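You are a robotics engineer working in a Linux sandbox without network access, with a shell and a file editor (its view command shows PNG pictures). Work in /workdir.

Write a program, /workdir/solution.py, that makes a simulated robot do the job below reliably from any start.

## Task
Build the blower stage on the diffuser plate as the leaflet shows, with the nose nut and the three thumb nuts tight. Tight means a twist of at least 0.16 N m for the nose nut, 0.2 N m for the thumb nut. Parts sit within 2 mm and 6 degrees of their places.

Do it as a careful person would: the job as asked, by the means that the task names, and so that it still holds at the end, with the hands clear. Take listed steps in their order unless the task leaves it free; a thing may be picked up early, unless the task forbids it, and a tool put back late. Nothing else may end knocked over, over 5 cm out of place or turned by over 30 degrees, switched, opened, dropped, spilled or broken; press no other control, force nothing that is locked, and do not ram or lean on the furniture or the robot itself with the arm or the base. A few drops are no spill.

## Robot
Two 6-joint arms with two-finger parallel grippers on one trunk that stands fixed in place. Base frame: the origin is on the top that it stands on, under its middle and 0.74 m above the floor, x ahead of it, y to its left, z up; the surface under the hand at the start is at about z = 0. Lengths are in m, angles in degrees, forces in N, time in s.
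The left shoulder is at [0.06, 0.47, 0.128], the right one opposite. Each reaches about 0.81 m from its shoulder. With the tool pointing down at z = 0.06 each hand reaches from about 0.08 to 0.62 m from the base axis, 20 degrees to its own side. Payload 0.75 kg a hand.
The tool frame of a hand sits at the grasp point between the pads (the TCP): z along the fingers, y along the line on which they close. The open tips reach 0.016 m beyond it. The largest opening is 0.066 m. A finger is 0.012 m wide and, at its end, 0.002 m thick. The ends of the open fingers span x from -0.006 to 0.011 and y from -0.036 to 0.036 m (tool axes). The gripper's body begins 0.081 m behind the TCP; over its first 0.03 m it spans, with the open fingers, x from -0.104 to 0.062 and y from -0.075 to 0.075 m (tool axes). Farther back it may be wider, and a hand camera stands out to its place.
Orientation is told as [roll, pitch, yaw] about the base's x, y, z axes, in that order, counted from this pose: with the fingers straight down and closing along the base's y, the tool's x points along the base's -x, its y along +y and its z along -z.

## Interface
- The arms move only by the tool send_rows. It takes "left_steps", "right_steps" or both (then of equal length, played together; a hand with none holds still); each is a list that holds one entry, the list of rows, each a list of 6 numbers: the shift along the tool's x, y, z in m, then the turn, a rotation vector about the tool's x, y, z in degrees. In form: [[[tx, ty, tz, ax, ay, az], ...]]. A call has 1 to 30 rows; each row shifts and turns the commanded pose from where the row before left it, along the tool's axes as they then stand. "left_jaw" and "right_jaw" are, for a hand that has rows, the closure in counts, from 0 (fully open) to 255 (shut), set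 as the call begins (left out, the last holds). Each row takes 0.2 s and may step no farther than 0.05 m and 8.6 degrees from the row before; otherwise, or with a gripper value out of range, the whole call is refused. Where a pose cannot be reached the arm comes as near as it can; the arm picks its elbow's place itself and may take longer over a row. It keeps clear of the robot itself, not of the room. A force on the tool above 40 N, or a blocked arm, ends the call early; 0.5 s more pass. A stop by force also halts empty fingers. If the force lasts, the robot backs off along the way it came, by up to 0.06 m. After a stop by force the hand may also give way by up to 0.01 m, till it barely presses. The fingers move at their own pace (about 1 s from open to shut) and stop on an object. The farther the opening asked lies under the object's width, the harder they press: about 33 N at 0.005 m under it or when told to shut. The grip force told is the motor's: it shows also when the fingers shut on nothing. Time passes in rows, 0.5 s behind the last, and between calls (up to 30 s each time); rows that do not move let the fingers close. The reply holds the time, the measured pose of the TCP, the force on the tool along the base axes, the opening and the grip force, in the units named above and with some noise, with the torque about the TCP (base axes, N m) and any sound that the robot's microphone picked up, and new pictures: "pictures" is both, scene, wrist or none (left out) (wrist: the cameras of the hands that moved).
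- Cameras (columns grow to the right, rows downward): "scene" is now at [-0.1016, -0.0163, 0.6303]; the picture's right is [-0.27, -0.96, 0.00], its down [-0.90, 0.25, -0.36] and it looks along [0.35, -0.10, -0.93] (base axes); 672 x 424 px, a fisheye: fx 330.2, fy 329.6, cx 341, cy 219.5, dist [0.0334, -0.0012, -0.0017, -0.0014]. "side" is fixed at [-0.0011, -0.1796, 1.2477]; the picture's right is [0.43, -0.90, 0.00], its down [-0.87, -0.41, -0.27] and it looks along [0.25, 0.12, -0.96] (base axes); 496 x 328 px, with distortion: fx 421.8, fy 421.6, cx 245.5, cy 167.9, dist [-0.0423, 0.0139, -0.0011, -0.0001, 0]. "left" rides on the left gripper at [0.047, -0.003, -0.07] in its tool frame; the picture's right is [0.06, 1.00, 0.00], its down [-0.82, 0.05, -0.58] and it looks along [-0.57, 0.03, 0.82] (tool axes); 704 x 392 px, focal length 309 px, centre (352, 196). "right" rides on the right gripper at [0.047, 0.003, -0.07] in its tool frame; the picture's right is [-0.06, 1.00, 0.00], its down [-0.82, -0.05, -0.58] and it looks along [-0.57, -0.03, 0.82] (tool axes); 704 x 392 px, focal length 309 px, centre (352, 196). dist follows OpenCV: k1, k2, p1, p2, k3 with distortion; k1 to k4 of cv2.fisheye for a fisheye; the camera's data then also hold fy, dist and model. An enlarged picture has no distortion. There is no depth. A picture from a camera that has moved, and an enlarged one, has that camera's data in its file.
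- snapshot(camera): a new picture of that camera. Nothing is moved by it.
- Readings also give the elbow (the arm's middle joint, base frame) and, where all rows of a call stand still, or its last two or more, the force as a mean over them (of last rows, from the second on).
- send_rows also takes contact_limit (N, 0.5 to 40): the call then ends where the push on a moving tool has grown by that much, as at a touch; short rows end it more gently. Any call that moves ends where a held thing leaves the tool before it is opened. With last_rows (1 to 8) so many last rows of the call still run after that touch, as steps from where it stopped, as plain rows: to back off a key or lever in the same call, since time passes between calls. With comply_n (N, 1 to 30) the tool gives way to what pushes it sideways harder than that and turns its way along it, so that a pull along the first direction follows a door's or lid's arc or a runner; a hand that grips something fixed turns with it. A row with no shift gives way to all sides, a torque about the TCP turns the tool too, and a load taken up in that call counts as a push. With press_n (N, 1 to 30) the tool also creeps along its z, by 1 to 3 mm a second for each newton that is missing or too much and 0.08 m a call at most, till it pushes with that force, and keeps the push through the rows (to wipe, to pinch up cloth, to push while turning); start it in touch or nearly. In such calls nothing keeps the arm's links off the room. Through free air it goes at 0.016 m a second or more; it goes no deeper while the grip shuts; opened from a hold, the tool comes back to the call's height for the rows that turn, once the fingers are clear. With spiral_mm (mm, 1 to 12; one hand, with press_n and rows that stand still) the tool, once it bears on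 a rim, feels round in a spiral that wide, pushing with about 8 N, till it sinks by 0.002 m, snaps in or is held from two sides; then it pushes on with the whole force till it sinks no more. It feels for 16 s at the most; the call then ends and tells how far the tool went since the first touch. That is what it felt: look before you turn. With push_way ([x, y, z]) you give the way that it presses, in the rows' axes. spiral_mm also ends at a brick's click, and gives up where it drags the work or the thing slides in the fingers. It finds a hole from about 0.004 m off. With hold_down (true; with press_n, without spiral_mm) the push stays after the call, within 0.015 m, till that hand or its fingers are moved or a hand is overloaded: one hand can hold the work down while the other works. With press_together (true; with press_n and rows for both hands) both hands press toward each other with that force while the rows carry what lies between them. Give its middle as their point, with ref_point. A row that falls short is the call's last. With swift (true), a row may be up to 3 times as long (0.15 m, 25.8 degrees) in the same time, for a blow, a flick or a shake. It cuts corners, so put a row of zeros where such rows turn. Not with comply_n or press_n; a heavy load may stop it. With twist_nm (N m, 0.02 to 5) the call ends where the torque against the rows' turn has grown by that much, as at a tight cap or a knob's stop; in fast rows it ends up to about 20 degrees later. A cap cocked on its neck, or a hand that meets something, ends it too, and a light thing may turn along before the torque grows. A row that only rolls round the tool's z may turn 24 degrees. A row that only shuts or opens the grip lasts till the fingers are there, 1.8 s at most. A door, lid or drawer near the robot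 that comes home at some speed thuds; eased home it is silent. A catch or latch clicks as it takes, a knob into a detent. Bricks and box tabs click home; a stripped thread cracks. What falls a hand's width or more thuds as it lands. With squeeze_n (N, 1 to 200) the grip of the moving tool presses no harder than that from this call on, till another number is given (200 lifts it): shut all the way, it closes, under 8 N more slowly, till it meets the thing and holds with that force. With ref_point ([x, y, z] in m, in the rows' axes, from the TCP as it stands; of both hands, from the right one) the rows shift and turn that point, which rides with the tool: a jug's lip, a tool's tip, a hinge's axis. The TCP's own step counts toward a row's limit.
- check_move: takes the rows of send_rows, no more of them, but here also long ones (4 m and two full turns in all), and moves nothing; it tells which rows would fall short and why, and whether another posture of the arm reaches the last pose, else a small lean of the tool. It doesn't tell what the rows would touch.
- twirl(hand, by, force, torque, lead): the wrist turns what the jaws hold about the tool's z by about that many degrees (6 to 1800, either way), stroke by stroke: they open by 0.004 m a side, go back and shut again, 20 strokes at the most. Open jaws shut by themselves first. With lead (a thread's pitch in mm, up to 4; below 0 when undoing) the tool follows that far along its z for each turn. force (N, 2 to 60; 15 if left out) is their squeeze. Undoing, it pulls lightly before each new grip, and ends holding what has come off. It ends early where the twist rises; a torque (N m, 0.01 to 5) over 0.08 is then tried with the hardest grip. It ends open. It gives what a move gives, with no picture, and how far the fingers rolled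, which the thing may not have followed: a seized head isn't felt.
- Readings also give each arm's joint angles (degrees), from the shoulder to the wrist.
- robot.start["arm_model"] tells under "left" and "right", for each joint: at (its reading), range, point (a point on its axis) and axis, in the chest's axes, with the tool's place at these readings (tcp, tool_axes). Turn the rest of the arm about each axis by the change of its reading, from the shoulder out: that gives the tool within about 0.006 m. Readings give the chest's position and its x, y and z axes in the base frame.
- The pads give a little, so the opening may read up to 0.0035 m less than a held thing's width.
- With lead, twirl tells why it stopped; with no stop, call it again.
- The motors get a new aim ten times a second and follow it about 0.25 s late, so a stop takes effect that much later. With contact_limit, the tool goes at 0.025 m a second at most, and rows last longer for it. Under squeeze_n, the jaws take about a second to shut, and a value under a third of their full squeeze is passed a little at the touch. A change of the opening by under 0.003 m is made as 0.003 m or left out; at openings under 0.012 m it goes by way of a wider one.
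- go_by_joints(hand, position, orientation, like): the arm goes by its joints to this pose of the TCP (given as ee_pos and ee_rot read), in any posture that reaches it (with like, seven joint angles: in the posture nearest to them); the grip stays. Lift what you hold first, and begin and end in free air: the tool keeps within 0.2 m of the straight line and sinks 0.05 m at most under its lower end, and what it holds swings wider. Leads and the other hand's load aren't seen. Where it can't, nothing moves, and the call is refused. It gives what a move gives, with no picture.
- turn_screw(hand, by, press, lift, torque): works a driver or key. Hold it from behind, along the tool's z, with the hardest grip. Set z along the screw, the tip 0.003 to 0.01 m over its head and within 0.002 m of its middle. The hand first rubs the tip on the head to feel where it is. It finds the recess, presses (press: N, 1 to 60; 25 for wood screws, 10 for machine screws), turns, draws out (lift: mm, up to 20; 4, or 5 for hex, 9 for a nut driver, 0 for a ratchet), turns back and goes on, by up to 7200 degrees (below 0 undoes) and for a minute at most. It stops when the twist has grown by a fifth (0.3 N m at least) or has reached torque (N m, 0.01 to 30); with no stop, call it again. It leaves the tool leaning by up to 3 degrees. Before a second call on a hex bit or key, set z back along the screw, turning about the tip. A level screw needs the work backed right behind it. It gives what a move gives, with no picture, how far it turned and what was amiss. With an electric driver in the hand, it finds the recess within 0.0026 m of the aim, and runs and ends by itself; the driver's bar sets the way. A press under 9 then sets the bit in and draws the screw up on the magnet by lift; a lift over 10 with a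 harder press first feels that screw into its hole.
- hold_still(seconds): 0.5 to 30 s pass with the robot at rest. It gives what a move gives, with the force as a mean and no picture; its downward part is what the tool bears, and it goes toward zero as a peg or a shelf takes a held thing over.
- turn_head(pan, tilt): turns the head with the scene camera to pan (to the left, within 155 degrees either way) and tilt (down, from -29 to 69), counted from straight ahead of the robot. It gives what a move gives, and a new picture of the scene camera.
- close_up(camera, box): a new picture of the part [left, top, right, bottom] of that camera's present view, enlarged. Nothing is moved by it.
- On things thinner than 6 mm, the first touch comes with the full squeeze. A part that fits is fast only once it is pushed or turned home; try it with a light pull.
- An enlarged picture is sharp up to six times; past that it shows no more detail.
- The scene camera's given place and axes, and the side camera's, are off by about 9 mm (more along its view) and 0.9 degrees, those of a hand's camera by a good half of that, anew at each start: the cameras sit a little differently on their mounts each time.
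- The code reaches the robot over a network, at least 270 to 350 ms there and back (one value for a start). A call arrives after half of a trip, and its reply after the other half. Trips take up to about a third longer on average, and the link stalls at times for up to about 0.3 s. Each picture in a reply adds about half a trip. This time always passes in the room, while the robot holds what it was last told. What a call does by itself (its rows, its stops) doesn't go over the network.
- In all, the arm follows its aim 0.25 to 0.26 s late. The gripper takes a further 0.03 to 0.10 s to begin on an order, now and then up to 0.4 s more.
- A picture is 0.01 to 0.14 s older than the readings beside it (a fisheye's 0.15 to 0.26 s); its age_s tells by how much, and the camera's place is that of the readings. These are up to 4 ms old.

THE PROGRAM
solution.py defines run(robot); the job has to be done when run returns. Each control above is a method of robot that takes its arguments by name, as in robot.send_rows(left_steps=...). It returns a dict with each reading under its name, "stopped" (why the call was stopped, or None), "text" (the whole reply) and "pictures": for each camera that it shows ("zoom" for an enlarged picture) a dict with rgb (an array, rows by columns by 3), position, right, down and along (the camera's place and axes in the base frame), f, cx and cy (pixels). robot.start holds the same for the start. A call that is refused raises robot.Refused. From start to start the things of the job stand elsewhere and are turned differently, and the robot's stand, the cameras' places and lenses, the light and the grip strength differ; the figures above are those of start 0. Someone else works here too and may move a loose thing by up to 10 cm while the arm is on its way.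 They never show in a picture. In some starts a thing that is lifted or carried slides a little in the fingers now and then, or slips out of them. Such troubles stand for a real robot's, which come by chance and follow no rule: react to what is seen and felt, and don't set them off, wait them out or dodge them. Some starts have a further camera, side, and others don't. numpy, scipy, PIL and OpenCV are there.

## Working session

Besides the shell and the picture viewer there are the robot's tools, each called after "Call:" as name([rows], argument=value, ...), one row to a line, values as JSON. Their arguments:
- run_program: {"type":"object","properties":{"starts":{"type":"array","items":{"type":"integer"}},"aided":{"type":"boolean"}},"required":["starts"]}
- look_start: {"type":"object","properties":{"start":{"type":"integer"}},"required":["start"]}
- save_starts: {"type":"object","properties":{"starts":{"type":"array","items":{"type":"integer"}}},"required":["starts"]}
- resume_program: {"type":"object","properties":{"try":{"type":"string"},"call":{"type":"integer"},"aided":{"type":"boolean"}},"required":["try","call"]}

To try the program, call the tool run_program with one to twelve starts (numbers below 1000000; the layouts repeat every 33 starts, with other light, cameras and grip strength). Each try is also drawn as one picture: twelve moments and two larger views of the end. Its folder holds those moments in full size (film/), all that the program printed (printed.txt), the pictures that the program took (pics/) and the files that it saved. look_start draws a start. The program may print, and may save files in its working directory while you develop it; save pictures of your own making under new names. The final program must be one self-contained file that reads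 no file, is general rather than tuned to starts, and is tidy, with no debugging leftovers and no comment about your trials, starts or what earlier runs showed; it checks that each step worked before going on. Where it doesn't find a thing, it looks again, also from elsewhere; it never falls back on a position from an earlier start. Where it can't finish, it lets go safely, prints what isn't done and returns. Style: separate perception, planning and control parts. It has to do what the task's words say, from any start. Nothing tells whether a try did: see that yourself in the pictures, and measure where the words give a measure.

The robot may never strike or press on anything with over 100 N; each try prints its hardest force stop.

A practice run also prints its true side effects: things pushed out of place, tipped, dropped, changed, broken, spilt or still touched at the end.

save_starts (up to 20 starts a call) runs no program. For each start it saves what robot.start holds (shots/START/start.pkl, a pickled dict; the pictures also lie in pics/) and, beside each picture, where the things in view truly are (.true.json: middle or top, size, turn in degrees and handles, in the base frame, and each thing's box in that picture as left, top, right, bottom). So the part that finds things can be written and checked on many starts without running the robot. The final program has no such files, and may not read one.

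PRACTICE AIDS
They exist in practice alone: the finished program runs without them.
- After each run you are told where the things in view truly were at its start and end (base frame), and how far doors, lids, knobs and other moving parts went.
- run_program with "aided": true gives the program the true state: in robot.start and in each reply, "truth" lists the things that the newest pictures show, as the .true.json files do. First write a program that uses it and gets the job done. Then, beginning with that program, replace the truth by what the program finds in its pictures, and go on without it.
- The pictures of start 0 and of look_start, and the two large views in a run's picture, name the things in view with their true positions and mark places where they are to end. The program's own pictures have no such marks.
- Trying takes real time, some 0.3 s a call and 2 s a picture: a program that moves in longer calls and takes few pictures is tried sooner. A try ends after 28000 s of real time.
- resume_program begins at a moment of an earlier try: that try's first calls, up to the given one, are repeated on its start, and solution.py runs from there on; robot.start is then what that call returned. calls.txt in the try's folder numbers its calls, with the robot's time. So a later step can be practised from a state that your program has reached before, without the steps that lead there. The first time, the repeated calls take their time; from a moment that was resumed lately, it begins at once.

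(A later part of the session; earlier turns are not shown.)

```bash
cd /workdir && ls && wc -l src/*.py && cat build.sh && cat src/a_base.py src/b_parts.py src/c_kin.py
```

```text
__pycache__
bak
build.sh
dev
mont.py
pics
runs
shots
solution.py
src
start0
v
   136 src/a_base.py
   242 src/b_parts.py
   131 src/c_kin.py
   290 src/d_see.py
   262 src/e_map.py
   406 src/g_plan.py
   242 src/h_ctrl.py
   511 src/j_job.py
  2220 total
#!/bin/bash
# ./build.sh [dev files...]  -> solution.py
cd /workdir; cat src/*.py "$@" > solution.py; python3 -m py_compile solution.py
"""Builds the blower stage on the diffuser plate."""
import functools
import math

import cv2
import numpy as np
from scipy.ndimage import gaussian_filter1d
from scipy.optimize import least_squares
from scipy.spatial import ConvexHull
from scipy.spatial.transform import Rotation

MM = 1e-3
DEG = math.pi / 180
UP = np.array([0.0, 0.0, 1.0])


class Trouble(Exception):
    """A step did not work. The place, if there is one, is where a part was lost sight of."""

    def __init__(self, message, place=None):
        super().__init__(message)
        self.place = place


# ======================================================================================
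# Geometry. Poses are 4 x 4 matrices; lengths are in m and angles in radians.
# ======================================================================================

def rot(vector):
    return cv2.Rodrigues(np.asarray(vector, float))[0]


def rotvec(matrix):
    return Rotation.from_matrix(matrix).as_rotvec()


def rot_x(angle):
    c, s = math.cos(angle), math.sin(angle)
    return np.array([[1, 0, 0], [0, c, -s], [0, s, c]])


def rot_y(angle):
    c, s = math.cos(angle), math.sin(angle)
    return np.array([[c, 0, s], [0, 1, 0], [-s, 0, c]])


def rot_z(angle):
    c, s = math.cos(angle), math.sin(angle)
    return np.array([[c, -s, 0], [s, c, 0], [0, 0, 1]])


def pose(rotation=None, position=(0, 0, 0)):
    matrix = np.eye(4)
    if rotation is not None:
        matrix[:3, :3] = rotation
    matrix[:3, 3] = position
    return matrix


def inverse(frame):
    return pose(frame[:3, :3].T, -frame[:3, :3].T @ frame[:3, 3])


def transform(frame, points):
    return np.asarray(points, float) @ frame[:3, :3].T + frame[:3, 3]


def nudged(frame, step):
    """The frame after a shift step[:3] and a turn step[3:], both in its own axes."""
    return frame @ pose(rot(step[3:]), step[:3])


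def step_between(first, second):
    """The step that nudges the first frame into the second."""
    change = inverse(first) @ second
    return np.r_[change[:3, 3], rotvec(change[:3, :3])]


def shifted(frame, shift):
    return pose(frame[:3, :3], frame[:3, 3] + shift)


def raised(frame, height):
    return shifted(frame, UP * height)


def heading(angle):
    return np.array([math.cos(angle), math.sin(angle), 0.0])


def yaw_of(frame):
    return math.atan2(frame[1, 0], frame[0, 0])


def tilt_of(frame):
    return math.acos(np.clip(frame[2, 2], -1, 1))


def is_upright(frame):
    return tilt_of(frame) < 45 * DEG


def is_lying(frame):
    return 45 * DEG <= tilt_of(frame) < 135 * DEG


def wrap(angle, period=2 * math.pi):
    return (angle + period / 2) % period - period / 2


def unit(vectors):
    return vectors / np.maximum(np.linalg.norm(vectors, axis=-1, keepdims=True), 1e-12)


def circle(radius, height, count):
    angles = np.arange(count) * 2 * math.pi / count
    return np.c_[radius * np.cos(angles), radius * np.sin(angles), np.full(count, height)]


def drum(radius, height):
    """The corners of an upright cylinder."""
    return np.vstack([circle(radius, 0, 24), circle(radius, height, 24)])


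def box(xs, ys, zs):
    """The corners of a box, which is given in mm."""
    return np.array([[x, y, z] for x in xs for y in ys for z in zs]) * MM


FINGERS_DOWN = np.diag([-1.0, 1.0, -1.0])


def tool_down(position, yaw, lean=0.0):
    """A tool pose with the fingers down, leant about their closing line."""
    return pose(rot_z(yaw) @ FINGERS_DOWN @ rot_y(lean), position)


def border(corners, spacing, margin=1.2 * MM):
    """Points along a closed polygon, and the way that it runs at each."""
    return joined([line(a, b, spacing, margin) for a, b in zip(corners, np.roll(corners, -1, 0))])


def line(first, second, spacing, margin):
    length = np.linalg.norm(second - first)
    margin = min(margin, length / 3)
    steps = np.linspace(margin, length - margin, max(2, round(length / spacing)))
    return first + unit(second - first) * steps[:, None], np.tile(unit(second - first), (len(steps), 1))


def ring(radius, height, count):
    """Points along a level circle, anticlockwise, and the way that it runs at each."""
    points = circle(radius, height, count)
    return points, unit(np.cross(UP, points))


def joined(lines):
    return tuple(np.vstack(column) for column in zip(*lines))


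def wedge(length, thin, thick, height=0.0):
    """The corners of a wedge, anticlockwise; its thick end points along x."""
    return np.array([[length / 2, -thick / 2, height], [length / 2, thick / 2, height],
                     [-length / 2, thin / 2, height], [-length / 2, -thin / 2, height]])


# ======================================================================================
# The things. The plate's frame is the world: its origin is on the bench under the shaft,
# and its x points to a stud. A part's origin is the middle of its underside.
# ======================================================================================

class Turned:
    """A part that is round about its z. Its profile is given as (radius, height) in mm."""

    CELL = 0.1 * MM

    def __init__(self, profile, rims, tiers=()):
        self.profile = np.array(profile, float) * MM
        self.radius, self.height = self.profile.max(0)
        self.lines = [ring(r, z, int(np.clip(r / (0.3 * MM), 24, 96))) for r, z in self.profile[list(rims)]]
        self.hull = np.vstack([circle(r, z, 20) for r, z in self.profile])
        self.hull = self.hull[ConvexHull(self.hull).vertices]
        self.tiers = [drum(r * MM, z * MM) for r, z in tiers] or [self.hull]
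        self.pieces = [self.hull]
        section = np.zeros((round(self.height / self.CELL) + 5, round(self.radius / self.CELL) + 3), np.uint8)
        cv2.fillPoly(section, [np.round((self.profile / self.CELL + [0, 2]) * 16).astype(np.int32)], 1, shift=4)
        self.section = cv2.erode(section, np.ones((3, 3), np.uint8))

    def edges(self, eye):
        """The rims and the outline that are seen from a point: their points and their ways."""
        lines = list(self.lines)
        distance, bearing = math.hypot(eye[0], eye[1]), math.atan2(eye[1], eye[0])
        for (r0, z0), (r1, z1) in zip(self.profile, self.profile[1:]):
            if z1 - z0 > 1.9 * MM:
                cosine = (r0 + (r1 - r0) * (eye[2] - z0) / (z1 - z0)) / max(distance, MM)
                for side in (-1, 1) if abs(cosine) < 1 else ():
                    way = heading(bearing + side * math.acos(cosine))
                    lines.append(line(way * r0 + UP * z0, way * r1 + UP * z1, 1.5 * MM, 0.8 * MM))
        points, ways = joined(lines)
        rays = points[:, None] + unit(eye - points)[:, None] * np.geomspace(0.4 * MM, 80 * MM, 30)[:, None]
        rows = np.clip(rays[..., 2] / self.CELL + 2.5, 0, self.section.shape[0] - 1).astype(int)
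        columns = np.clip(np.hypot(rays[..., 0], rays[..., 1]) / self.CELL + 0.5,
                          0, self.section.shape[1] - 1).astype(int)
        seen = ~self.section[rows, columns].any(1)
        return points[seen], ways[seen]


def sleeve(bore, radius, height):
    return Turned([(bore, 1), (bore + 1, 0), (radius - 1, 0), (radius, 1), (radius, height - 1),
                   (radius - 1, height), (bore + 1, height), (bore, height - 1)], [0, 2, 3, 4, 5, 6, 7])


class Impeller(Turned):
    """A disc with a hub. Its blades count toward its outline only."""

    def __init__(self):
        super().__init__([(4.3, 0), (40, 0), (40, 4), (20, 8), (10, 22), (9, 32), (9, 45), (8, 46), (4.3, 46)],
                         [2, 6, 7, 8], [(41, 32), (9, 46)])
        self.pieces = [np.vstack([self.hull, circle(39 * MM, 14 * MM, 20), circle(22 * MM, 32 * MM, 20)])]


class Shroud(Turned):
    """A disc with a neck, and three lugs for the studs."""

    def __init__(self):
        super().__init__([(40, 0), (80, 0), (80, 5.9), (38, 5.9), (27, 18), (27, 45), (26, 46), (24.2, 46),
                          (24, 18)], [2, 5, 7], [(80, 6), (38, 18), (27, 46)])
        top = 5.9 * MM
        points, ways = self.lines[0]
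        between = abs(wrap(np.arctan2(points[:, 1], points[:, 0]), 120 * DEG)) > 13 * DEG
        self.lines[0] = points[between], ways[between]
        points, ways = ring(12.1 * MM, top, 24)
        outer = points[:, 0] > 4 * MM
        lug = joined([ring(3.2 * MM, top, 12), (points[outer], ways[outer])]
                     + [line(np.array([3.8, 11.5 * side, 5.9]) * MM, np.array([-14, 15.5 * side, 5.9]) * MM,
                             2.5 * MM, 2 * MM) for side in (-1, 1)])
        for stud in STUDS:
            seat = pose(rot_z(math.atan2(stud[1], stud[0])), stud)
            self.lines.append((transform(seat, lug[0]), lug[1] @ seat[:3, :3].T))
            self.tiers.append(transform(seat, np.vstack([drum(12.1 * MM, top), drum(15.5 * MM, top) - [16 * MM, 0, 0]])))
        self.pieces = self.tiers[:1] + self.tiers[2:]
        self.hull = np.vstack(self.tiers[3:] + [self.hull])
        self.hull = self.hull[ConvexHull(self.hull).vertices]
        self.radius = STUD_CIRCLE + 12.1 * MM


class Vane:
    """A wedge with chamfered top and bottom edges. Of one that is sunk in its pocket, only the upper part shows."""

    def __init__(self, sunk=False):
        self.radius, self.height = 20 * MM, 21 * MM
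        inner, outer = np.array([36.3, 2.35, 10]) * MM, np.array([38, 4, 12]) * MM
        rings = [wedge(*outer, POCKET_DEPTH)] if sunk else [wedge(*inner), wedge(*outer, 1.25 * MM)]
        rings += [wedge(*outer, 19.75 * MM), wedge(*inner, 21 * MM)]
        self.lines = joined([border(corners, 1.8 * MM) for corners in rings]
                            + [line(a, b, 1.8 * MM, 1.2 * MM) for a, b in zip(rings[-3], rings[-2])])
        self.hull = np.vstack(rings)
        self.tiers = self.pieces = [self.hull]
        self.faces = ConvexHull(self.hull).equations

    def edges(self, eye):
        points, ways = self.lines
        ahead = points + unit(eye - points) * 0.5 * MM
        seen = (ahead @ self.faces[:, :3].T + self.faces[:, 3]).max(1) > 0
        return points[seen], ways[seen]


class Kind:
    """A kind of part.

    Its width and the fingertips' height (in mm) tell where it is held. Its seats are where it belongs, its
    entries the heights at which it has to be in line on the way down, its attitudes the ways that it can rest.
    A nut's thread is its pitch and the twist at which it is tight. Showing is what is seen of it in its seat.
    """

    def __init__(self, name, shape, colour, width, tips, seats, entries, tipped=(), thread=None, showing=None):
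        self.name, self.shape, self.colour, self.thread = name, shape, colour, thread
        self.width, self.tips = width * MM, tips * MM
        self.seats, self.entries, self.showing = seats, entries, showing or shape
        self.attitudes = [pose(turn, -UP * (shape.hull @ turn[2]).min()) for turn in (np.eye(3), *tipped)]

    def at_rest(self, frame):
        """Where a part comes to rest if it is let go at a pose: it tips about its lowest point."""
        up = max((frame[:3, :3] @ attitude[2, :3] for attitude in self.attitudes), key=lambda way: way[2])
        if is_lying(frame) and isinstance(self.shape, Turned):
            up = unit(UP - frame[:3, 2] * frame[2, 2])
        corners = transform(frame, self.shape.hull)
        foot = corners[corners[:, 2].argmin()]
        axis = np.cross(up, UP)
        frame = pose(rot(unit(axis) * math.asin(np.linalg.norm(axis))), foot) @ pose(None, -foot) @ frame
        return raised(frame, -transform(frame, self.shape.hull)[:, 2].min())


PLATE_TOP = 50 * MM
PLATE_RADIUS = 106 * MM
BORE_RADIUS, BORE_FLOOR = 42.85 * MM, 32 * MM
FLANGE_TOP, SHAFT_TOP, STUD_TOP = 35.5 * MM, 102.4 * MM, 89.5 * MM
POCKET_CORNERS = wedge(38.8 * MM, 4.72 * MM, 12.89 * MM)
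POCKET_DEPTH = 6 * MM
POCKETS = [pose(rot_z((55.05 + 40 * k) * DEG), 60.4 * MM * heading((40 * k - 2.3) * DEG) + UP * PLATE_TOP)
           for k in range(9)]
STUD_CIRCLE = 94.05 * MM
STUDS = [STUD_CIRCLE * heading(120 * DEG * k) for k in range(3)]

COLLAR_TOP, HUB_TOP, SPACER_TOP, LUG_TOP = 45.7 * MM, 91.8 * MM, 66 * MM, 72 * MM
ON_ITS_SIDE, UPSIDE_DOWN = rot_y(90 * DEG), rot_y(180 * DEG)
THREAD_TURNS = 6


def on_shaft(height):
    return [pose(None, UP * height)]


def on_studs(height):
    return [pose(None, stud + UP * height) for stud in STUDS]


VANE = Kind("diffuser vane", Vane(), "brass", 38, 10, [raised(pocket, -POCKET_DEPTH) for pocket in POCKETS],
            [PLATE_TOP], [rot_x(90 * DEG) @ rot_z(6 * DEG)], showing=Vane(sunk=True))
COLLAR = Kind("shaft collar", sleeve(4.33, 11, 10), "grey", 22, 3, on_shaft(FLANGE_TOP), [SHAFT_TOP], [ON_ITS_SIDE])
SEAL = Kind("labyrinth seal", sleeve(12.33, 20.5, 12), "orange", 41, 4, on_shaft(BORE_FLOOR),
            [COLLAR_TOP, FLANGE_TOP], [ON_ITS_SIDE])
IMPELLER = Kind("impeller", Impeller(), "grey", 18, 36, on_shaft(COLLAR_TOP), [SHAFT_TOP])
NOSE_NUT = Kind("nose nut", Turned([(4.2, 1), (5.2, 0), (10, 0), (11.35, 1.1), (11.35, 12), (10.8, 13.2), (10, 16.5),
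                                    (8.2, 20), (5.3, 23.5), (2.7, 25.5), (0, 26.3), (0, 13), (4.2, 13)], range(5)),
                "red", 22, 3, on_shaft(HUB_TOP), [SHAFT_TOP], [ON_ITS_SIDE], (1.25 * MM, 0.16))
SPACER = Kind("spacer sleeve", sleeve(3.35, 8, 16), "grey", 16, 5, on_studs(PLATE_TOP), [STUD_TOP], [ON_ITS_SIDE])
SHROUD = Kind("inlet shroud", Shroud(), "blue", 54, 28, on_shaft(SPACER_TOP), [STUD_TOP])
THUMB_NUT = Kind("thumb nut", Turned([(3.3, 0), (8, 0), (8, 5), (13, 5), (13, 14), (12, 15), (4.35, 15), (3.3, 14)],
                                     [0, 1, 3, 4, 5, 6, 7]), "grey", 26, 5, on_studs(LUG_TOP), [STUD_TOP],
                 [ON_ITS_SIDE, UPSIDE_DOWN], (1.0 * MM, 0.2))
KINDS = [VANE, COLLAR, SEAL, IMPELLER, NOSE_NUT, SPACER, SHROUD, THUMB_NUT]

PLATE_BODIES = ([box((-105, 105), (-105, 105), (0, 18)), drum(BORE_RADIUS, BORE_FLOOR), drum(4 * MM, SHAFT_TOP)]
                + [drum(3 * MM, STUD_TOP) + stud for stud in STUDS]
                + [np.array([radius * heading(angle + side * 7.5 * DEG) + UP * height for side in (-1, 0, 1)
                             for radius in (BORE_RADIUS, PLATE_RADIUS) for height in (0, PLATE_TOP)])
                   for angle in np.arange(0, 360, 15) * DEG])
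LEAFLET_WIDTH = 430 * MM
LEAFLET_SLABS = [box((0.575 * z - 3, 310 - 0.575 * z), (-222, 222), (z, z + 10)) for z in range(0, 270, 10)]

# The robot's feet and its mast, as upright cylinders in its base frame: x, y, radius and height.
ROBOT_POSTS = np.array([(0.06, side, *size) for side in (-0.47, 0.47) for size in ((0.104, 0.01), (0.066, 0.15))]
                       + [(0.007, 0, 0.05, 0.01), (0.007, 0, 0.03, 0.06)]
                       + [(0.007 - 0.17 * z, 0, 0.022, z + 0.05) for z in np.arange(0.05, 0.6, 0.05)])

# The gripper, in the tool frame. A finger's y counts outward from its tip's inner face.
FULL_OPENING = 66 * MM
TIPS = np.array([3.8, 0, 15.5]) * MM
FINGER_BLADE = np.array([[x, y, z] for z, xs, ys in ((16, (-1.5, 9.8), (0, 2.2)), (-42, (-18, 21), (3.5, 22)))
                         for x in xs for y in ys]) * MM
FINGER_ROOT = np.array([[x, y, z] for x in (-20, 22) for y in (4, 58) for z in (-39, -60)]) * MM


def fingers(tool, opening):
    """The convex pieces of the two fingers."""
    return [transform(tool, (piece + [0, opening / 2, 0]) * [1, side, 1])
            for piece in (FINGER_BLADE, FINGER_ROOT) for side in (-1, 1)]


def block(xs, ys, zs, spacing=18):
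    """Points on the faces of a box, which is given in mm."""
    axes = [np.linspace(*span, 2 + int((span[1] - span[0]) / spacing)) for span in (xs, ys, zs)]
    grid = np.stack(np.meshgrid(*axes), -1).reshape(-1, 3)
    return grid[((grid == grid.min(0)) | (grid == grid.max(0))).any(1)] * MM


@functools.lru_cache(None)
def finger_cloud(opening):
    """Points on the fingers, close enough together that no stud passes between them."""
    tip, knee = FINGER_BLADE[:4], FINGER_BLADE[4:]
    finger = np.vstack([border((tip + (knee - tip) * share)[[0, 1, 3, 2]], 5 * MM, 0)[0]
                        for share in np.linspace(0, 1, 9) ** 1.5] + [block((-20, 22), (4, 46), (-50, -42), 9)])
    return np.vstack([(finger + [0, opening / 2, 0]) * [1, side, 1] for side in (-1, 1)])


HAND_CLOUD = np.vstack([block((-104, 62), (-75, 75), (-111, -81)), block((30, 70), (-24, 24), (-100, -62)),
                        block((-45, 45), (-45, 45), (-230, -125))])
HAND_CAMERA = {"rgb": np.zeros((392, 704, 3), np.float32), "f": 309, "cx": 352, "cy": 196}

# ======================================================================================
# Kinematics: the arms as they are read, and as the hand cameras show them to be.
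# ======================================================================================

UPPER_ARM = np.array([0.05955, 0.0, 0.3])
FOREARM = 0.3
HAND = 0.1998
ELBOW_CRANK = math.atan2(UPPER_ARM[0], UPPER_ARM[2])
JOINT_LOW = np.radians([-175, -100, 14, -170, -100, -172])
JOINT_HIGH = np.radians([175, 68, 170, 170, 122, 172])


def arm_frames(joints):
    """The elbow, the wrist and the tool pose, seen from the shoulder."""
    axes = rot_z(joints[0]) @ rot_y(joints[1])
    elbow = axes @ UPPER_ARM
    axes = axes @ rot_y(joints[2])
    wrist = elbow + axes[:, 2] * FOREARM
    axes = axes @ rot_z(joints[3]) @ rot_y(joints[4]) @ rot_z(joints[5])
    return elbow, wrist, pose(axes, wrist + axes[:, 2] * HAND)


def forward(joints):
    return arm_frames(joints)[2]


def shoulder_and_elbow(reach, height):
    """The two joint angles that bring the wrist to this reach and height, or None."""
    upper = np.linalg.norm(UPPER_ARM)
    cosine = (reach ** 2 + height ** 2 - upper ** 2 - FOREARM ** 2) / (2 * upper * FOREARM)
    if abs(cosine) > 1:
        return None
    bend = math.acos(cosine)
    inner = math.atan2(FOREARM * math.sin(bend), upper + FOREARM * math.cos(bend))
    return math.atan2(reach, height) - inner - ELBOW_CRANK, bend + ELBOW_CRANK


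def backward(tool):
    """The joints for a tool pose seen from the shoulder, or None."""
    wrist = tool[:3, 3] - tool[:3, 2] * HAND
    pair = shoulder_and_elbow(math.hypot(wrist[0], wrist[1]), wrist[2])
    if pair is None:
        return None
    waist = math.atan2(wrist[1], wrist[0])
    rest = (rot_z(waist) @ rot_y(sum(pair))).T @ tool[:3, :3]
    return np.array([waist, *pair, math.atan2(rest[1, 2], rest[0, 2]),
                     math.acos(np.clip(rest[2, 2], -1, 1)), math.atan2(rest[2, 1], -rest[2, 0])])


def blend(first, second, share):
    """Joints between two postures, such that the wrist keeps its level and the tool its lean."""
    joints = first + (second - first) * share
    wrist_a, wrist_b = arm_frames(first)[1], arm_frames(second)[1]
    ends = np.array([[math.hypot(w[0], w[1]), w[2]] for w in (wrist_a, wrist_b)])
    pair = shoulder_and_elbow(*(ends[0] + (ends[1] - ends[0]) * share))
    if pair is not None:
        joints[4] += joints[1] + joints[2] - sum(pair)
        joints[1:3] = pair
    return joints


def camera_mount(side):
    """Where a hand's camera is meant to sit in the tool frame."""
    sign = 1 if side == "right" else -1
    along = unit(np.array([-0.574, -0.035 * sign, 0.818]))
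    right = unit(np.array([-0.060 * sign, 0.998, 0.001 * sign]))
    down = unit(np.cross(along, right))
    return pose(np.c_[np.cross(down, along), down, along], [0.0473, 0.0028 * sign, -0.0702])


class ArmModel:
    """Maps an arm's joint readings to true poses in the plate's frame.

    The unknowns are the joints' offsets, their sag, the shoulder's pose and the camera's seat.
    They are fitted to the camera poses that pictures of the plate give.
    """

    SPREAD = np.r_[np.radians([1.5, 1.5, 1.5, 4, 4, 4]), np.radians([0.3, 0.3, 0.3]),
                   [0.015] * 3, np.radians([0.7, 0.7, 1.5]), [0.004] * 3, np.radians([0.5] * 3)]
    FLOOR = np.r_[[0.15 * MM] * 3, [0.04 * DEG] * 3]

    def __init__(self, side, shoulder):
        self.rough_base, self.rough_mount = shoulder, camera_mount(side)
        self.sightings = []
        self._adopt(np.zeros(len(self.SPREAD)))

    def _adopt(self, unknowns):
        self.unknowns = unknowns
        values = unknowns * self.SPREAD
        self.offsets, self.sag = values[:6], values[6:9]
        self.base = nudged(self.rough_base, values[9:15])
        self.mount = nudged(self.rough_mount, values[15:21])

    def _error(self, joints):
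        upper, fore = math.sin(joints[1] + ELBOW_CRANK), math.sin(joints[1] + joints[2])
        hand = math.sin(joints[1] + joints[2] + joints[4])
        return self.offsets + np.array([0, self.sag[0] * (upper + 0.6 * fore), self.sag[1] * fore,
                                        0, self.sag[2] * hand, 0])

    def tool(self, joints):
        return self.base @ forward(joints + self._error(joints))

    def camera(self, joints):
        return self.tool(joints) @ self.mount

    def links(self, joints):
        """The true places of the shoulder, the elbow and the wrist."""
        elbow, wrist, _ = arm_frames(joints + self._error(joints))
        return transform(self.base, [np.zeros(3), elbow, wrist])

    def joints(self, tool):
        """The readings at which the tool truly has this pose, or None if it is out of reach."""
        true = backward(inverse(self.base) @ tool)
        if true is None:
            return None
        joints = true - self._error(true - self._error(true))
        return joints if np.all((joints > JOINT_LOW) & (joints < JOINT_HIGH)) else None

    def learn(self, joints, camera, covariance):
        """Takes in one camera pose, seen at these joint readings, and fits the unknowns anew."""
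        weight = np.linalg.cholesky(np.linalg.inv(covariance + np.diag(self.FLOOR ** 2))).T
        self.sightings.append((joints, camera, weight))

        def misfit(unknowns):
            self._adopt(unknowns)
            return np.concatenate([unknowns] + [w @ step_between(seen, self.camera(q))
                                                for q, seen, w in self.sightings])

        self._adopt(least_squares(misfit, self.unknowns, loss="soft_l1", f_scale=3, max_nfev=8).x)
```

```bash
cd /workdir && cat src/g_plan.py
```

```text
# ======================================================================================
# Planning: free room, paths, and where to look from.
# ======================================================================================

class Relief:
    """The height of whatever stands on the bench, widened by each of three margins."""

    CORNER, SIZE = np.array([-0.65, -0.95]), np.array([1300, 1900])
    TIGHT, ROOMY, WIDE = range(3)
    MARGINS = (1.2, 5, 14)

    def __init__(self, bench, without=None):
        things = bench.fixed_bodies() + [body for part in bench.loose if part is not without for body in part.bodies()]
        bodies = [(body, 1.0) for body in things] + [(body, 0.0) for body in bench.robot_bodies()]
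        self.heights = np.zeros((3, *self.SIZE[::-1]), np.int16)
        for body, share in sorted(bodies, key=lambda entry: entry[0][:, 2].max()):
            outline = cv2.convexHull(np.round((body[:, :2] - self.CORNER) / MM).astype(np.int32))
            top = math.ceil(body[:, 2].max() / MM - 0.2)
            for layer, margin in zip(self.heights, self.MARGINS):
                cv2.fillConvexPoly(layer, outline, top)
                cv2.polylines(layer, [outline], True, top, max(1, round(2 * margin * share)))

    def height(self, points, margin):
        cells = np.clip(np.round((points[..., :2] - self.CORNER) / MM).astype(int), 0, self.SIZE - 1)
        return self.heights[margin, cells[..., 1], cells[..., 0]] * MM

    def gap(self, points, margin):
        """How far the lowest of these points stays above what is under it."""
        return (points[..., 2] - self.height(points, margin)).min()

    def admits(self, tool, opening, margin):
        """Whether the hand can stand at a pose next to things."""
        return (self.gap(transform(tool, finger_cloud(opening)), margin) > 0.9 * MM
                and self.gap(transform(tool, HAND_CLOUD), margin + 1) > (4 + 6 * margin) * MM)


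def bearing(model, point):
    """The direction from an arm's shoulder to a point."""
    return math.atan2(point[1] - model.base[1, 3], point[0] - model.base[0, 3])


def comfortable(joints):
    """Whether a posture keeps away from the joints' ends and from the wrist's dead point."""
    return (joints is not None and 21 * DEG < joints[2] < 166 * DEG and abs(joints[3]) < 110 * DEG
            and 25 * DEG < joints[4] < 119 * DEG and abs(joints[5]) < 166 * DEG)


def backed(model, joints, rise):
    """The posture in which the shoulder alone has raised the tool by some height."""
    joints, goal = joints.copy(), model.tool(joints)[2, 3] + rise
    for _ in range(3):
        joints[1] -= (goal - model.tool(joints)[2, 3]) / max(np.linalg.norm(forward(joints)[:2, 3]), 0.15)
    return joints


def moved(model, joints, shift):
    """The posture in which the tool is shifted upward. It leans outward as far as keeps the arm from stretching."""
    tool = shifted(model.tool(joints), shift)
    outward = heading(bearing(model, tool[:3, 3]) - 90 * DEG)
    for lean in np.arange(0, 40) * DEG:
        found = model.joints(pose(rot(outward * lean) @ tool[:3, :3], tool[:3, 3]))
        if comfortable(found) and found[2] > min(joints[2] - DEG, 36 * DEG):
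            return found
    return backed(model, joints, shift[2])


def above(model, joints, rise):
    return moved(model, joints, UP * rise) if rise > 0 else joints


def withdrawn(model, joints, distance):
    """The posture from which the tool comes along its fingers to another."""
    return moved(model, joints, -model.tool(joints)[:3, 2] * distance)


def between(first, second, pace=0.015):
    """The postures on the way from one to another."""
    travel = np.linalg.norm(forward(first)[:3, 3] - forward(second)[:3, 3]) + 0.12 * abs(second - first).max()
    return [blend(first, second, share) for share in np.linspace(0, 1, 2 + int(travel / pace))]


def find_path(relief, model, start, goal, opening, load=None):
    """Waypoints that lead up from one posture, across, and down to another. The load is a cloud in the tool frame."""
    cloud = np.vstack([HAND_CLOUD, finger_cloud(opening)[::3]] + ([] if load is None else [load]))

    def free(first, second):
        for joints in between(first, second):
            _, elbow, wrist = model.links(joints)
            if (relief.gap(transform(model.tool(joints), cloud), Relief.WIDE) < 16 * MM
                    or relief.gap(np.linspace(elbow, wrist, 12)[4:], Relief.WIDE) < 45 * MM):
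                return False
        return True

    def lifted(joints, height):
        return above(model, joints, height - transform(model.tool(joints), cloud)[:, 2].min())

    def drawn_in(joints, height):
        shoulder, elbow = shoulder_and_elbow(0.3, height + 0.1)
        return np.array([joints[0], shoulder, elbow, 0, math.pi - shoulder - elbow, joints[5]])

    for detour in (False, True):
        for height in (0.06, 0.08, 0.11, 0.14, 0.18, 0.24):
            ends = lifted(start, height), lifted(goal, height)
            stops = [ends[0], *(drawn_in(end, height) for end in ends if detour), ends[1]]
            if all(free(a, b) for a, b in zip(stops, stops[1:])):
                stops = [start, *stops, goal]
                return [b for a, b in zip(stops, stops[1:]) if abs(b - a).max() > 1e-6]
    return None


def looking_at(model, point, distance, turn, lean, row=-0.3):
    """The posture in which the hand's camera has a point above the fingertips in its picture, or None."""
    tool = tool_down(np.zeros(3), bearing(model, point) + turn, lean)
    camera = tool @ model.mount
    joints = model.joints(shifted(tool, point - camera[:3, :3] @ unit(np.array([0, row, 1])) * distance - camera[:3, 3]))
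    return joints if comfortable(joints) and joints[2] > 25 * DEG else None


def in_free_air(relief, model, joints, room):
    tool = model.tool(joints)
    cloud = transform(tool, np.vstack([HAND_CLOUD, finger_cloud(FULL_OPENING)[::3]]))
    return relief.gap(cloud, Relief.WIDE) > room and np.linalg.norm(tool[:2, 3] - model.base[:2, 3]) > 0.19


def plate_postures(relief, model, count):
    """Postures that show the plate to the hand's camera and differ as much as they can."""
    choices = [looking_at(model, UP * PLATE_TOP, distance, turn * DEG, lean * DEG, row)
               for lean in (0, -20, 20, -35) for turn in (0, 45, -45, 90, -90, 135, -135)
               for distance in (0.24, 0.28) for row in (-0.3, -0.1)]
    choices = [joints for joints in choices if joints is not None and in_free_air(relief, model, joints, 0.045)]
    chosen, weights = choices[:1], np.array([2, 1, 1, 1.5, 1.5, 0.7])
    while 0 < len(chosen) < count:
        chosen.append(max(choices, key=lambda a: min(np.linalg.norm((a - b) * weights) for b in chosen)))
    return chosen


class Survey:
    """Picks postures from which the hand cameras see the places that are not accounted for yet."""

    def __init__(self, bench, models, hint, phase):
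        grid = np.mgrid[-0.06:0.7:0.02, -0.78:0.79:0.02].reshape(2, -1).T
        in_reach = np.hypot(grid[:, 0] - 0.06, abs(grid[:, 1]) - 0.47) < 0.72
        places = transform(bench.base, np.c_[grid, np.zeros(len(grid))][in_reach])
        self.relief = Relief(bench)
        self.places = places[(self.relief.height(places, Relief.ROOMY) == 0) & bench.on_mat(places, 0.01)]
        self.wanted = np.exp(-np.linalg.norm(self.places, axis=1) / 0.4)
        if hint is not None:
            self.wanted += 30 * np.exp(-(np.linalg.norm((self.places - hint)[:, :2], axis=1) / 0.1) ** 2)
        self.choices = [(side, joints, self.shown(model.camera(joints), model.tool(joints)))
                        for side, model in models.items() for joints in self.postures(model, phase)]

    def postures(self, model, phase):
        postures = [model.joints(tool_down(model.base[:3, 3] * [1, 1, 0] + heading(way) * reach + UP * height,
                                           way + turn * DEG, lean * DEG))
                    for way in (np.arange(-110, 111, 20) + wrap(phase, 20)) * DEG
                    for turn in np.arange(-140, 141, 70) + wrap(4 * phase, 50) for lean in (15, -10)
                    for reach, height in ((0.21, 0.24), (0.3, 0.24), (0.39, 0.24), (0.47, 0.24), (0.54, 0.17))]
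        return [joints for joints in postures if comfortable(joints) and in_free_air(self.relief, model, joints, 0.04)]

    def shown(self, camera, tool):
        """Which places a camera shows well enough, with room around them for a part."""
        view = View(HAND_CAMERA, camera)
        pixels, rays = view.project(self.places), view.eye - self.places
        good = view.shows(pixels, 24) & (np.linalg.norm(rays, axis=1) < 0.5) & (unit(rays)[:, 2] > 0.66)
        good &= view.sample(view.covered(fingers(tool, FULL_OPENING), 20), pixels[None])[0] == 0
        steps = self.places[good, None] + rays[good, None] * np.linspace(0.02, 0.6, 16)[:, None]
        good[good] = (steps[..., 2] > self.relief.height(steps, Relief.WIDE)).all(1)
        return good

    def note(self, view, tool, clear):
        """Takes in a view, and the mask of its pixels that are accounted for."""
        pixels, shown = view.project(self.places), self.shown(view.camera, tool)
        settled = view.sample(cv2.erode(clear.astype(np.uint8), np.ones((15, 15))), pixels[None])[0] > 0
        self.wanted[shown] *= 0.6
        self.wanted[settled & view.shows(pixels) & (np.linalg.norm(view.eye - self.places, axis=1) < 0.55)] *= 0.02

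    def next_look(self, busy):
        """The arm and the posture that promise most. The arm that is out already is preferred."""
        gains = [self.wanted[shown].sum() * (2 if side == busy else 1) for side, _, shown in self.choices]
        return self.choices.pop(int(np.argmax(gains)))[:2]


# ======================================================================================
# Planning: how to hold a part, and by which stages to bring it to its seat.
# ======================================================================================

LEANS = np.radians([0, -3, -7, -12, -19, -26, -35, 12, 22, 33, -45])
TAKING_UP, STANDING_UP = slice(8, 10), 10
AWKWARD = 25
STROKE = 155 * DEG


def holds(kind, frame):
    """The hand's headings at which a resting part may be held, its width at each, and its order of symmetry."""
    if is_lying(frame):
        return [(spin * DEG, kind.width) for spin in (0, 180)], 1
    if kind is VANE:
        return [(spin * DEG, kind.width if spin % 180 else 10 * MM) for spin in (0, 90, 180, 270)], 1
    if kind is SHROUD:
        return [(spin * DEG, kind.width) for spin in range(30, 360, 60)], 3
    return [(spin * DEG, kind.width) for spin in range(0, 360, 30)], 12


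def pinch_of(kind):
    """Where the fingertips hold a kind of part. A nut is held on the axis about which the hand rolls."""
    return np.array([2.0 if kind.thread else 3.8, 0, 13]) * MM


def grasp(kind, frame, spin, lean):
    """The tool pose in which the fingertips hold a resting part."""
    if is_upright(frame):
        yaw, height = yaw_of(frame), kind.tips + (2.5 + 3 * abs(math.sin(lean))) * MM
    elif is_lying(frame):
        yaw, height = math.atan2(frame[1, 2], frame[0, 2]), max(8 * MM, kind.tips + 4 * MM * bool(kind.thread))
    else:
        yaw, height = yaw_of(frame), kind.shape.height - 6 * MM
    tool = tool_down(np.zeros(3), yaw + spin, lean)
    tool = shifted(tool, transform(frame, UP * height) - tool[:3, :3] @ pinch_of(kind))
    return raised(tool, max(0, 1.5 * MM - transform(tool, FINGER_BLADE[:4])[:, 2].min()))


def stance_at(model, kind, place):
    """The tool pose that holds a nut at a place: with a whole stroke ahead of it, and leant as its reach needs."""
    top, choices = pose(None, [*place[:2], kind.entries[0] + 3 * MM]), []
    for lean in np.arange(0, -9, -0.5):
        joints = model.joints(grasp(kind, top, bearing(model, place), lean * DEG))
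        if comfortable(joints) and joints[2] > 24 * DEG:
            choices.append(((lean / 3) ** 2 + (max(0, 42 - joints[2] / DEG) / 10) ** 2, np.r_[joints[:5], -STROKE]))
    if not choices:
        raise Trouble(f"the {kind.name}'s seat is out of reach")
    attitude = model.tool(min(choices, key=lambda choice: choice[0])[1])[:3, :3]
    return pose(attitude, place - attitude @ coaxial(kind)[:3, 3])


def coaxial(kind):
    """How a nut sits in a hand that is in line with it."""
    return inverse(grasp(kind, np.eye(4), 0, 0))


def fit_hand(relief, tool, width, nudges=()):
    """Fits the open hand round a part: with room, else tightly, else shifted by one of the nudges.

    Gives the tool's pose, the opening and the cost of this, or None.
    """
    ways = [(tool, 18 * MM, Relief.ROOMY, 0), (tool, 8 * MM, Relief.TIGHT, 2)]
    sideways = unit(tool[:3, 0] * [1, 1, 0])
    ways += [(shifted(tool, sideways * shift + UP * lift), play * MM, Relief.TIGHT, AWKWARD + 8 - play)
             for play in (8, 5) for shift, lift in nudges]
    for tool, play, margin, cost in ways:
        opening = round(min(width + play, FULL_OPENING), 3)
        if relief.admits(tool, opening, margin):
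            return tool, opening, cost
    return None


def nudges_for(kind, width):
    """How far the fingers may stand off a part's middle and above their usual height, to get it out of a corner."""
    shifts = (0, 3.5, -3.5) if width == kind.width else (0, 6, -6, 12, -12)
    lifts = (0, 4.5) if kind.shape.height - kind.tips > 9 * MM else (0,)
    return [(shift * MM, lift * MM) for lift in lifts for shift in shifts]


class Move:
    """One arm takes a part by one of its holds and brings it to a goal: a seat, or a spot on the mat."""

    def __init__(self, cost, side, part, hold, lean, goal, put):
        self.cost, self.side, self.part, self.lean = cost, side, part, lean
        self.spin, self.width = hold
        self.goal, self.put = goal, put
        self.seats = goal[2, 3] > 0.02


class Planner:
    """Finds the next move for a kind of part. Efforts are tables over the arms, the leans and the holds."""

    STAGE = 4.0

    def __init__(self, bench, models, shunned):
        self.bench, self.models, self.shunned = bench, models, shunned
        self.relief = Relief(bench)

    def effort(self, side, relief, tool, width, rise=0.0, nudges=()):
        """How hard it is for an arm to stand at a pose, and some height above it."""
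        model = self.models[side]
        joints = model.joints(tool)
        top = joints if not rise or joints is None else model.joints(raised(tool, rise))
        fit = comfortable(joints) and comfortable(top) and fit_hand(relief, tool, width, nudges)
        room = self.bench.room_from_robot(*fit[:2]) if fit else 0
        if room < 3 * MM:
            return np.inf
        elbow, roll, bend, spin = np.degrees([min(joints[2], top[2]), *joints[3:]])
        strains = [(46 - elbow) / 12, abs(roll) / 70, (45 - bend) / 15, (bend - 108) / 8, (abs(spin) - 110) / 50,
                   (35 * MM - room) / (12 * MM), abs(math.sin(joints[5])) * rise / 0.06]
        return (np.square(np.maximum(strains, 0)).sum() + fit[2]
                + sum(penalty for arm, other, penalty in self.shunned
                      if arm == side and np.abs(other - tool)[:3].dot([1, 1, 1, 10]).max() < 0.15))

    def efforts(self, kind, frame, relief, rise=0.0, cornered=False):
        return np.array([[[self.effort(side, relief, grasp(kind, frame, spin, lean), width, rise,
                                       nudges_for(kind, width) if cornered else ())
                           + (lean / (25 * DEG)) ** 2 for spin, width in holds(kind, frame)[0]]
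                          for lean in LEANS] for side in self.models])

    def take_efforts(self, part):
        relief = Relief(self.bench, part)
        table = self.efforts(part.kind, part.frame, relief)
        return table if table[:, :STANDING_UP].min() < AWKWARD else self.efforts(part.kind, part.frame, relief, 0, True)

    def seat_efforts(self, kind, seat):
        table = 1.5 * self.efforts(kind, seat, self.relief, kind.entries[0] - seat[2, 3] + 5 * MM)
        table[:, :, [width != kind.width for _, width in holds(kind, seat)[0]]] = np.inf
        if kind.thread:
            table[:, 0] = (table + (LEANS[:, None] / (3 * DEG)) ** 2).min((1, 2))[:, None]
            table[:, 1:] = np.inf
        return table

    def carry(self, part, take, goal, put):
        """The cheapest move that keeps the part's attitude. The goal may be turned by the part's symmetry."""
        choices, order = holds(part.kind, part.frame)
        total = take + np.stack([np.roll(put, -turn * len(choices) // order, -1) for turn in range(order)])
        total[:, :, STANDING_UP] = np.inf
        turn, side, lean, hold = np.unravel_index(total.argmin(), total.shape)
        goal = goal @ pose(rot_z(2 * math.pi * turn / order))
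        return Move(total.min(), list(self.models)[side], part, choices[hold], LEANS[lean], goal,
                    grasp(part.kind, goal, choices[hold][0], LEANS[lean]))

    def stand_up(self, part, take, goal, put):
        """The cheapest move that takes a lying part from beyond its top end, and stands it up."""
        choices, order = holds(part.kind, goal)
        total = take[:, TAKING_UP, :1] + put[:, None, STANDING_UP]
        if order == 1:
            total[:, 0] = total[:, :, [spin != 270 * DEG for spin, _ in choices]] = np.inf
        side, lean, hold = np.unravel_index(total.argmin(), total.shape)
        return Move(total.min() + 1 - lean, list(self.models)[side], part, (0, part.kind.width), LEANS[TAKING_UP][lean],
                    goal, grasp(part.kind, goal, choices[hold][0], LEANS[STANDING_UP]))

    def lay_down(self, part, take, goal, put):
        """The cheapest move that takes a part that is upside down, and lays it on its side."""
        total = take[:, TAKING_UP] + put[:, None, STANDING_UP, :1]
        side, lean, hold = np.unravel_index(total.argmin(), total.shape)
        return Move(total.min() + 1 - lean, list(self.models)[side], part, holds(part.kind, part.frame)[0][hold],
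                    LEANS[TAKING_UP][lean], goal, grasp(part.kind, goal, 0, LEANS[STANDING_UP]))

    def spots(self, kind):
        """Free places on the mat: some that both arms reach, and some that are handy for either."""
        places = transform(self.bench.base, np.mgrid[0.08:0.56:0.015, -0.5:0.5:0.015, :1].reshape(3, -1).T)
        radius = kind.shape.radius + 14 * MM
        around = block(*[(-radius / MM, radius / MM)] * 2, (0, 0), 14)
        around = around[np.linalg.norm(around, axis=1) < 1.1 * radius]
        places = places[(self.relief.height(places[:, None] + around, Relief.WIDE).max(1) == 0)
                        & self.bench.on_mat(places, radius + 0.05)]
        reaches = np.array([np.linalg.norm((places - model.base[:3, 3])[:, :2], axis=1) for model in self.models.values()])
        chosen = []
        for ranks, count in ((reaches.max(0), 8), *((abs(reach - 0.4) + 0.3 * reaches.max(0), 3) for reach in reaches)):
            goal = len(chosen) + count
            for place in places[np.argsort(ranks)]:
                if len(chosen) < goal and all(np.linalg.norm(place - other) > 0.045 for other in chosen):
                    chosen.append(place)
        return chosen

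    def plan(self, kind):
        """The cheapest next move, or None."""
        seats = [(seat, self.seat_efforts(kind, seat)) for seat in self.bench.free_seats(kind)]
        takes = [(part, self.take_efforts(part)) for part in self.bench.loose_ones(kind)]
        moves = [self.carry(part, np.where(take < AWKWARD, take, np.inf), *seat)
                 for part, take in takes if part.upright for seat in seats]
        if not any(move.cost < self.STAGE + 1.5 for move in moves):
            for spot in self.spots(kind):
                moves += self.stages(kind, spot, takes, seats)
        return min((move for move in moves if move.cost < 500), key=lambda move: move.cost, default=None)

    def stages(self, kind, spot, takes, seats):
        """The moves to a spot on the mat, with the cost of what has to follow."""
        moves, far = [], 40 + 100 * np.linalg.norm(spot)
        for yaw in np.arange(0, 360 / holds(kind, np.eye(4))[1], 30) * DEG:
            frame = pose(rot_z(yaw), spot)
            table = self.efforts(kind, frame, self.relief)
            onward = min([far] + [self.carry(Part(kind, frame), table, *seat).cost for seat in seats])
            for part, take in takes:
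                if part.upright or is_lying(part.frame):
                    moves.append((self.carry if part.upright else self.stand_up)(part, take, frame, table))
                    moves[-1].cost += onward + self.STAGE
        for part, take in takes:
            for yaw in () if part.upright else np.arange(0, 360, 45) * DEG:
                frame = pose(rot_z(yaw), spot) @ kind.attitudes[1]
                table = self.efforts(kind, frame, self.relief)
                moves.append((self.carry if is_lying(part.frame) else self.lay_down)(part, take, frame, table))
                moves[-1].cost += table[:, TAKING_UP, 0].min() + 2 * self.STAGE + 12
        return moves

    def unloading(self, side, kind, held):
        """Where an arm can set down what it holds: the part's pose there, and the tool's."""
        choices = []
        for spot in self.spots(kind):
            for attitude in kind.attitudes:
                for yaw in np.arange(0, 360, 30) * DEG:
                    frame = pose(rot_z(yaw), spot) @ attitude
                    tool = frame @ inverse(held)
                    if self.models[side].joints(tool) is not None:
                        effort = self.effort(side, self.relief, raised(tool, 5 * MM), kind.width)
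                        choices.append((min(effort, 100) + 10 * tool[2, 2], frame, tool))
        if not choices:
            raise Trouble(f"no place was found to set the {kind.name} down")
        return min(choices, key=lambda choice: choice[0])[1:]
```

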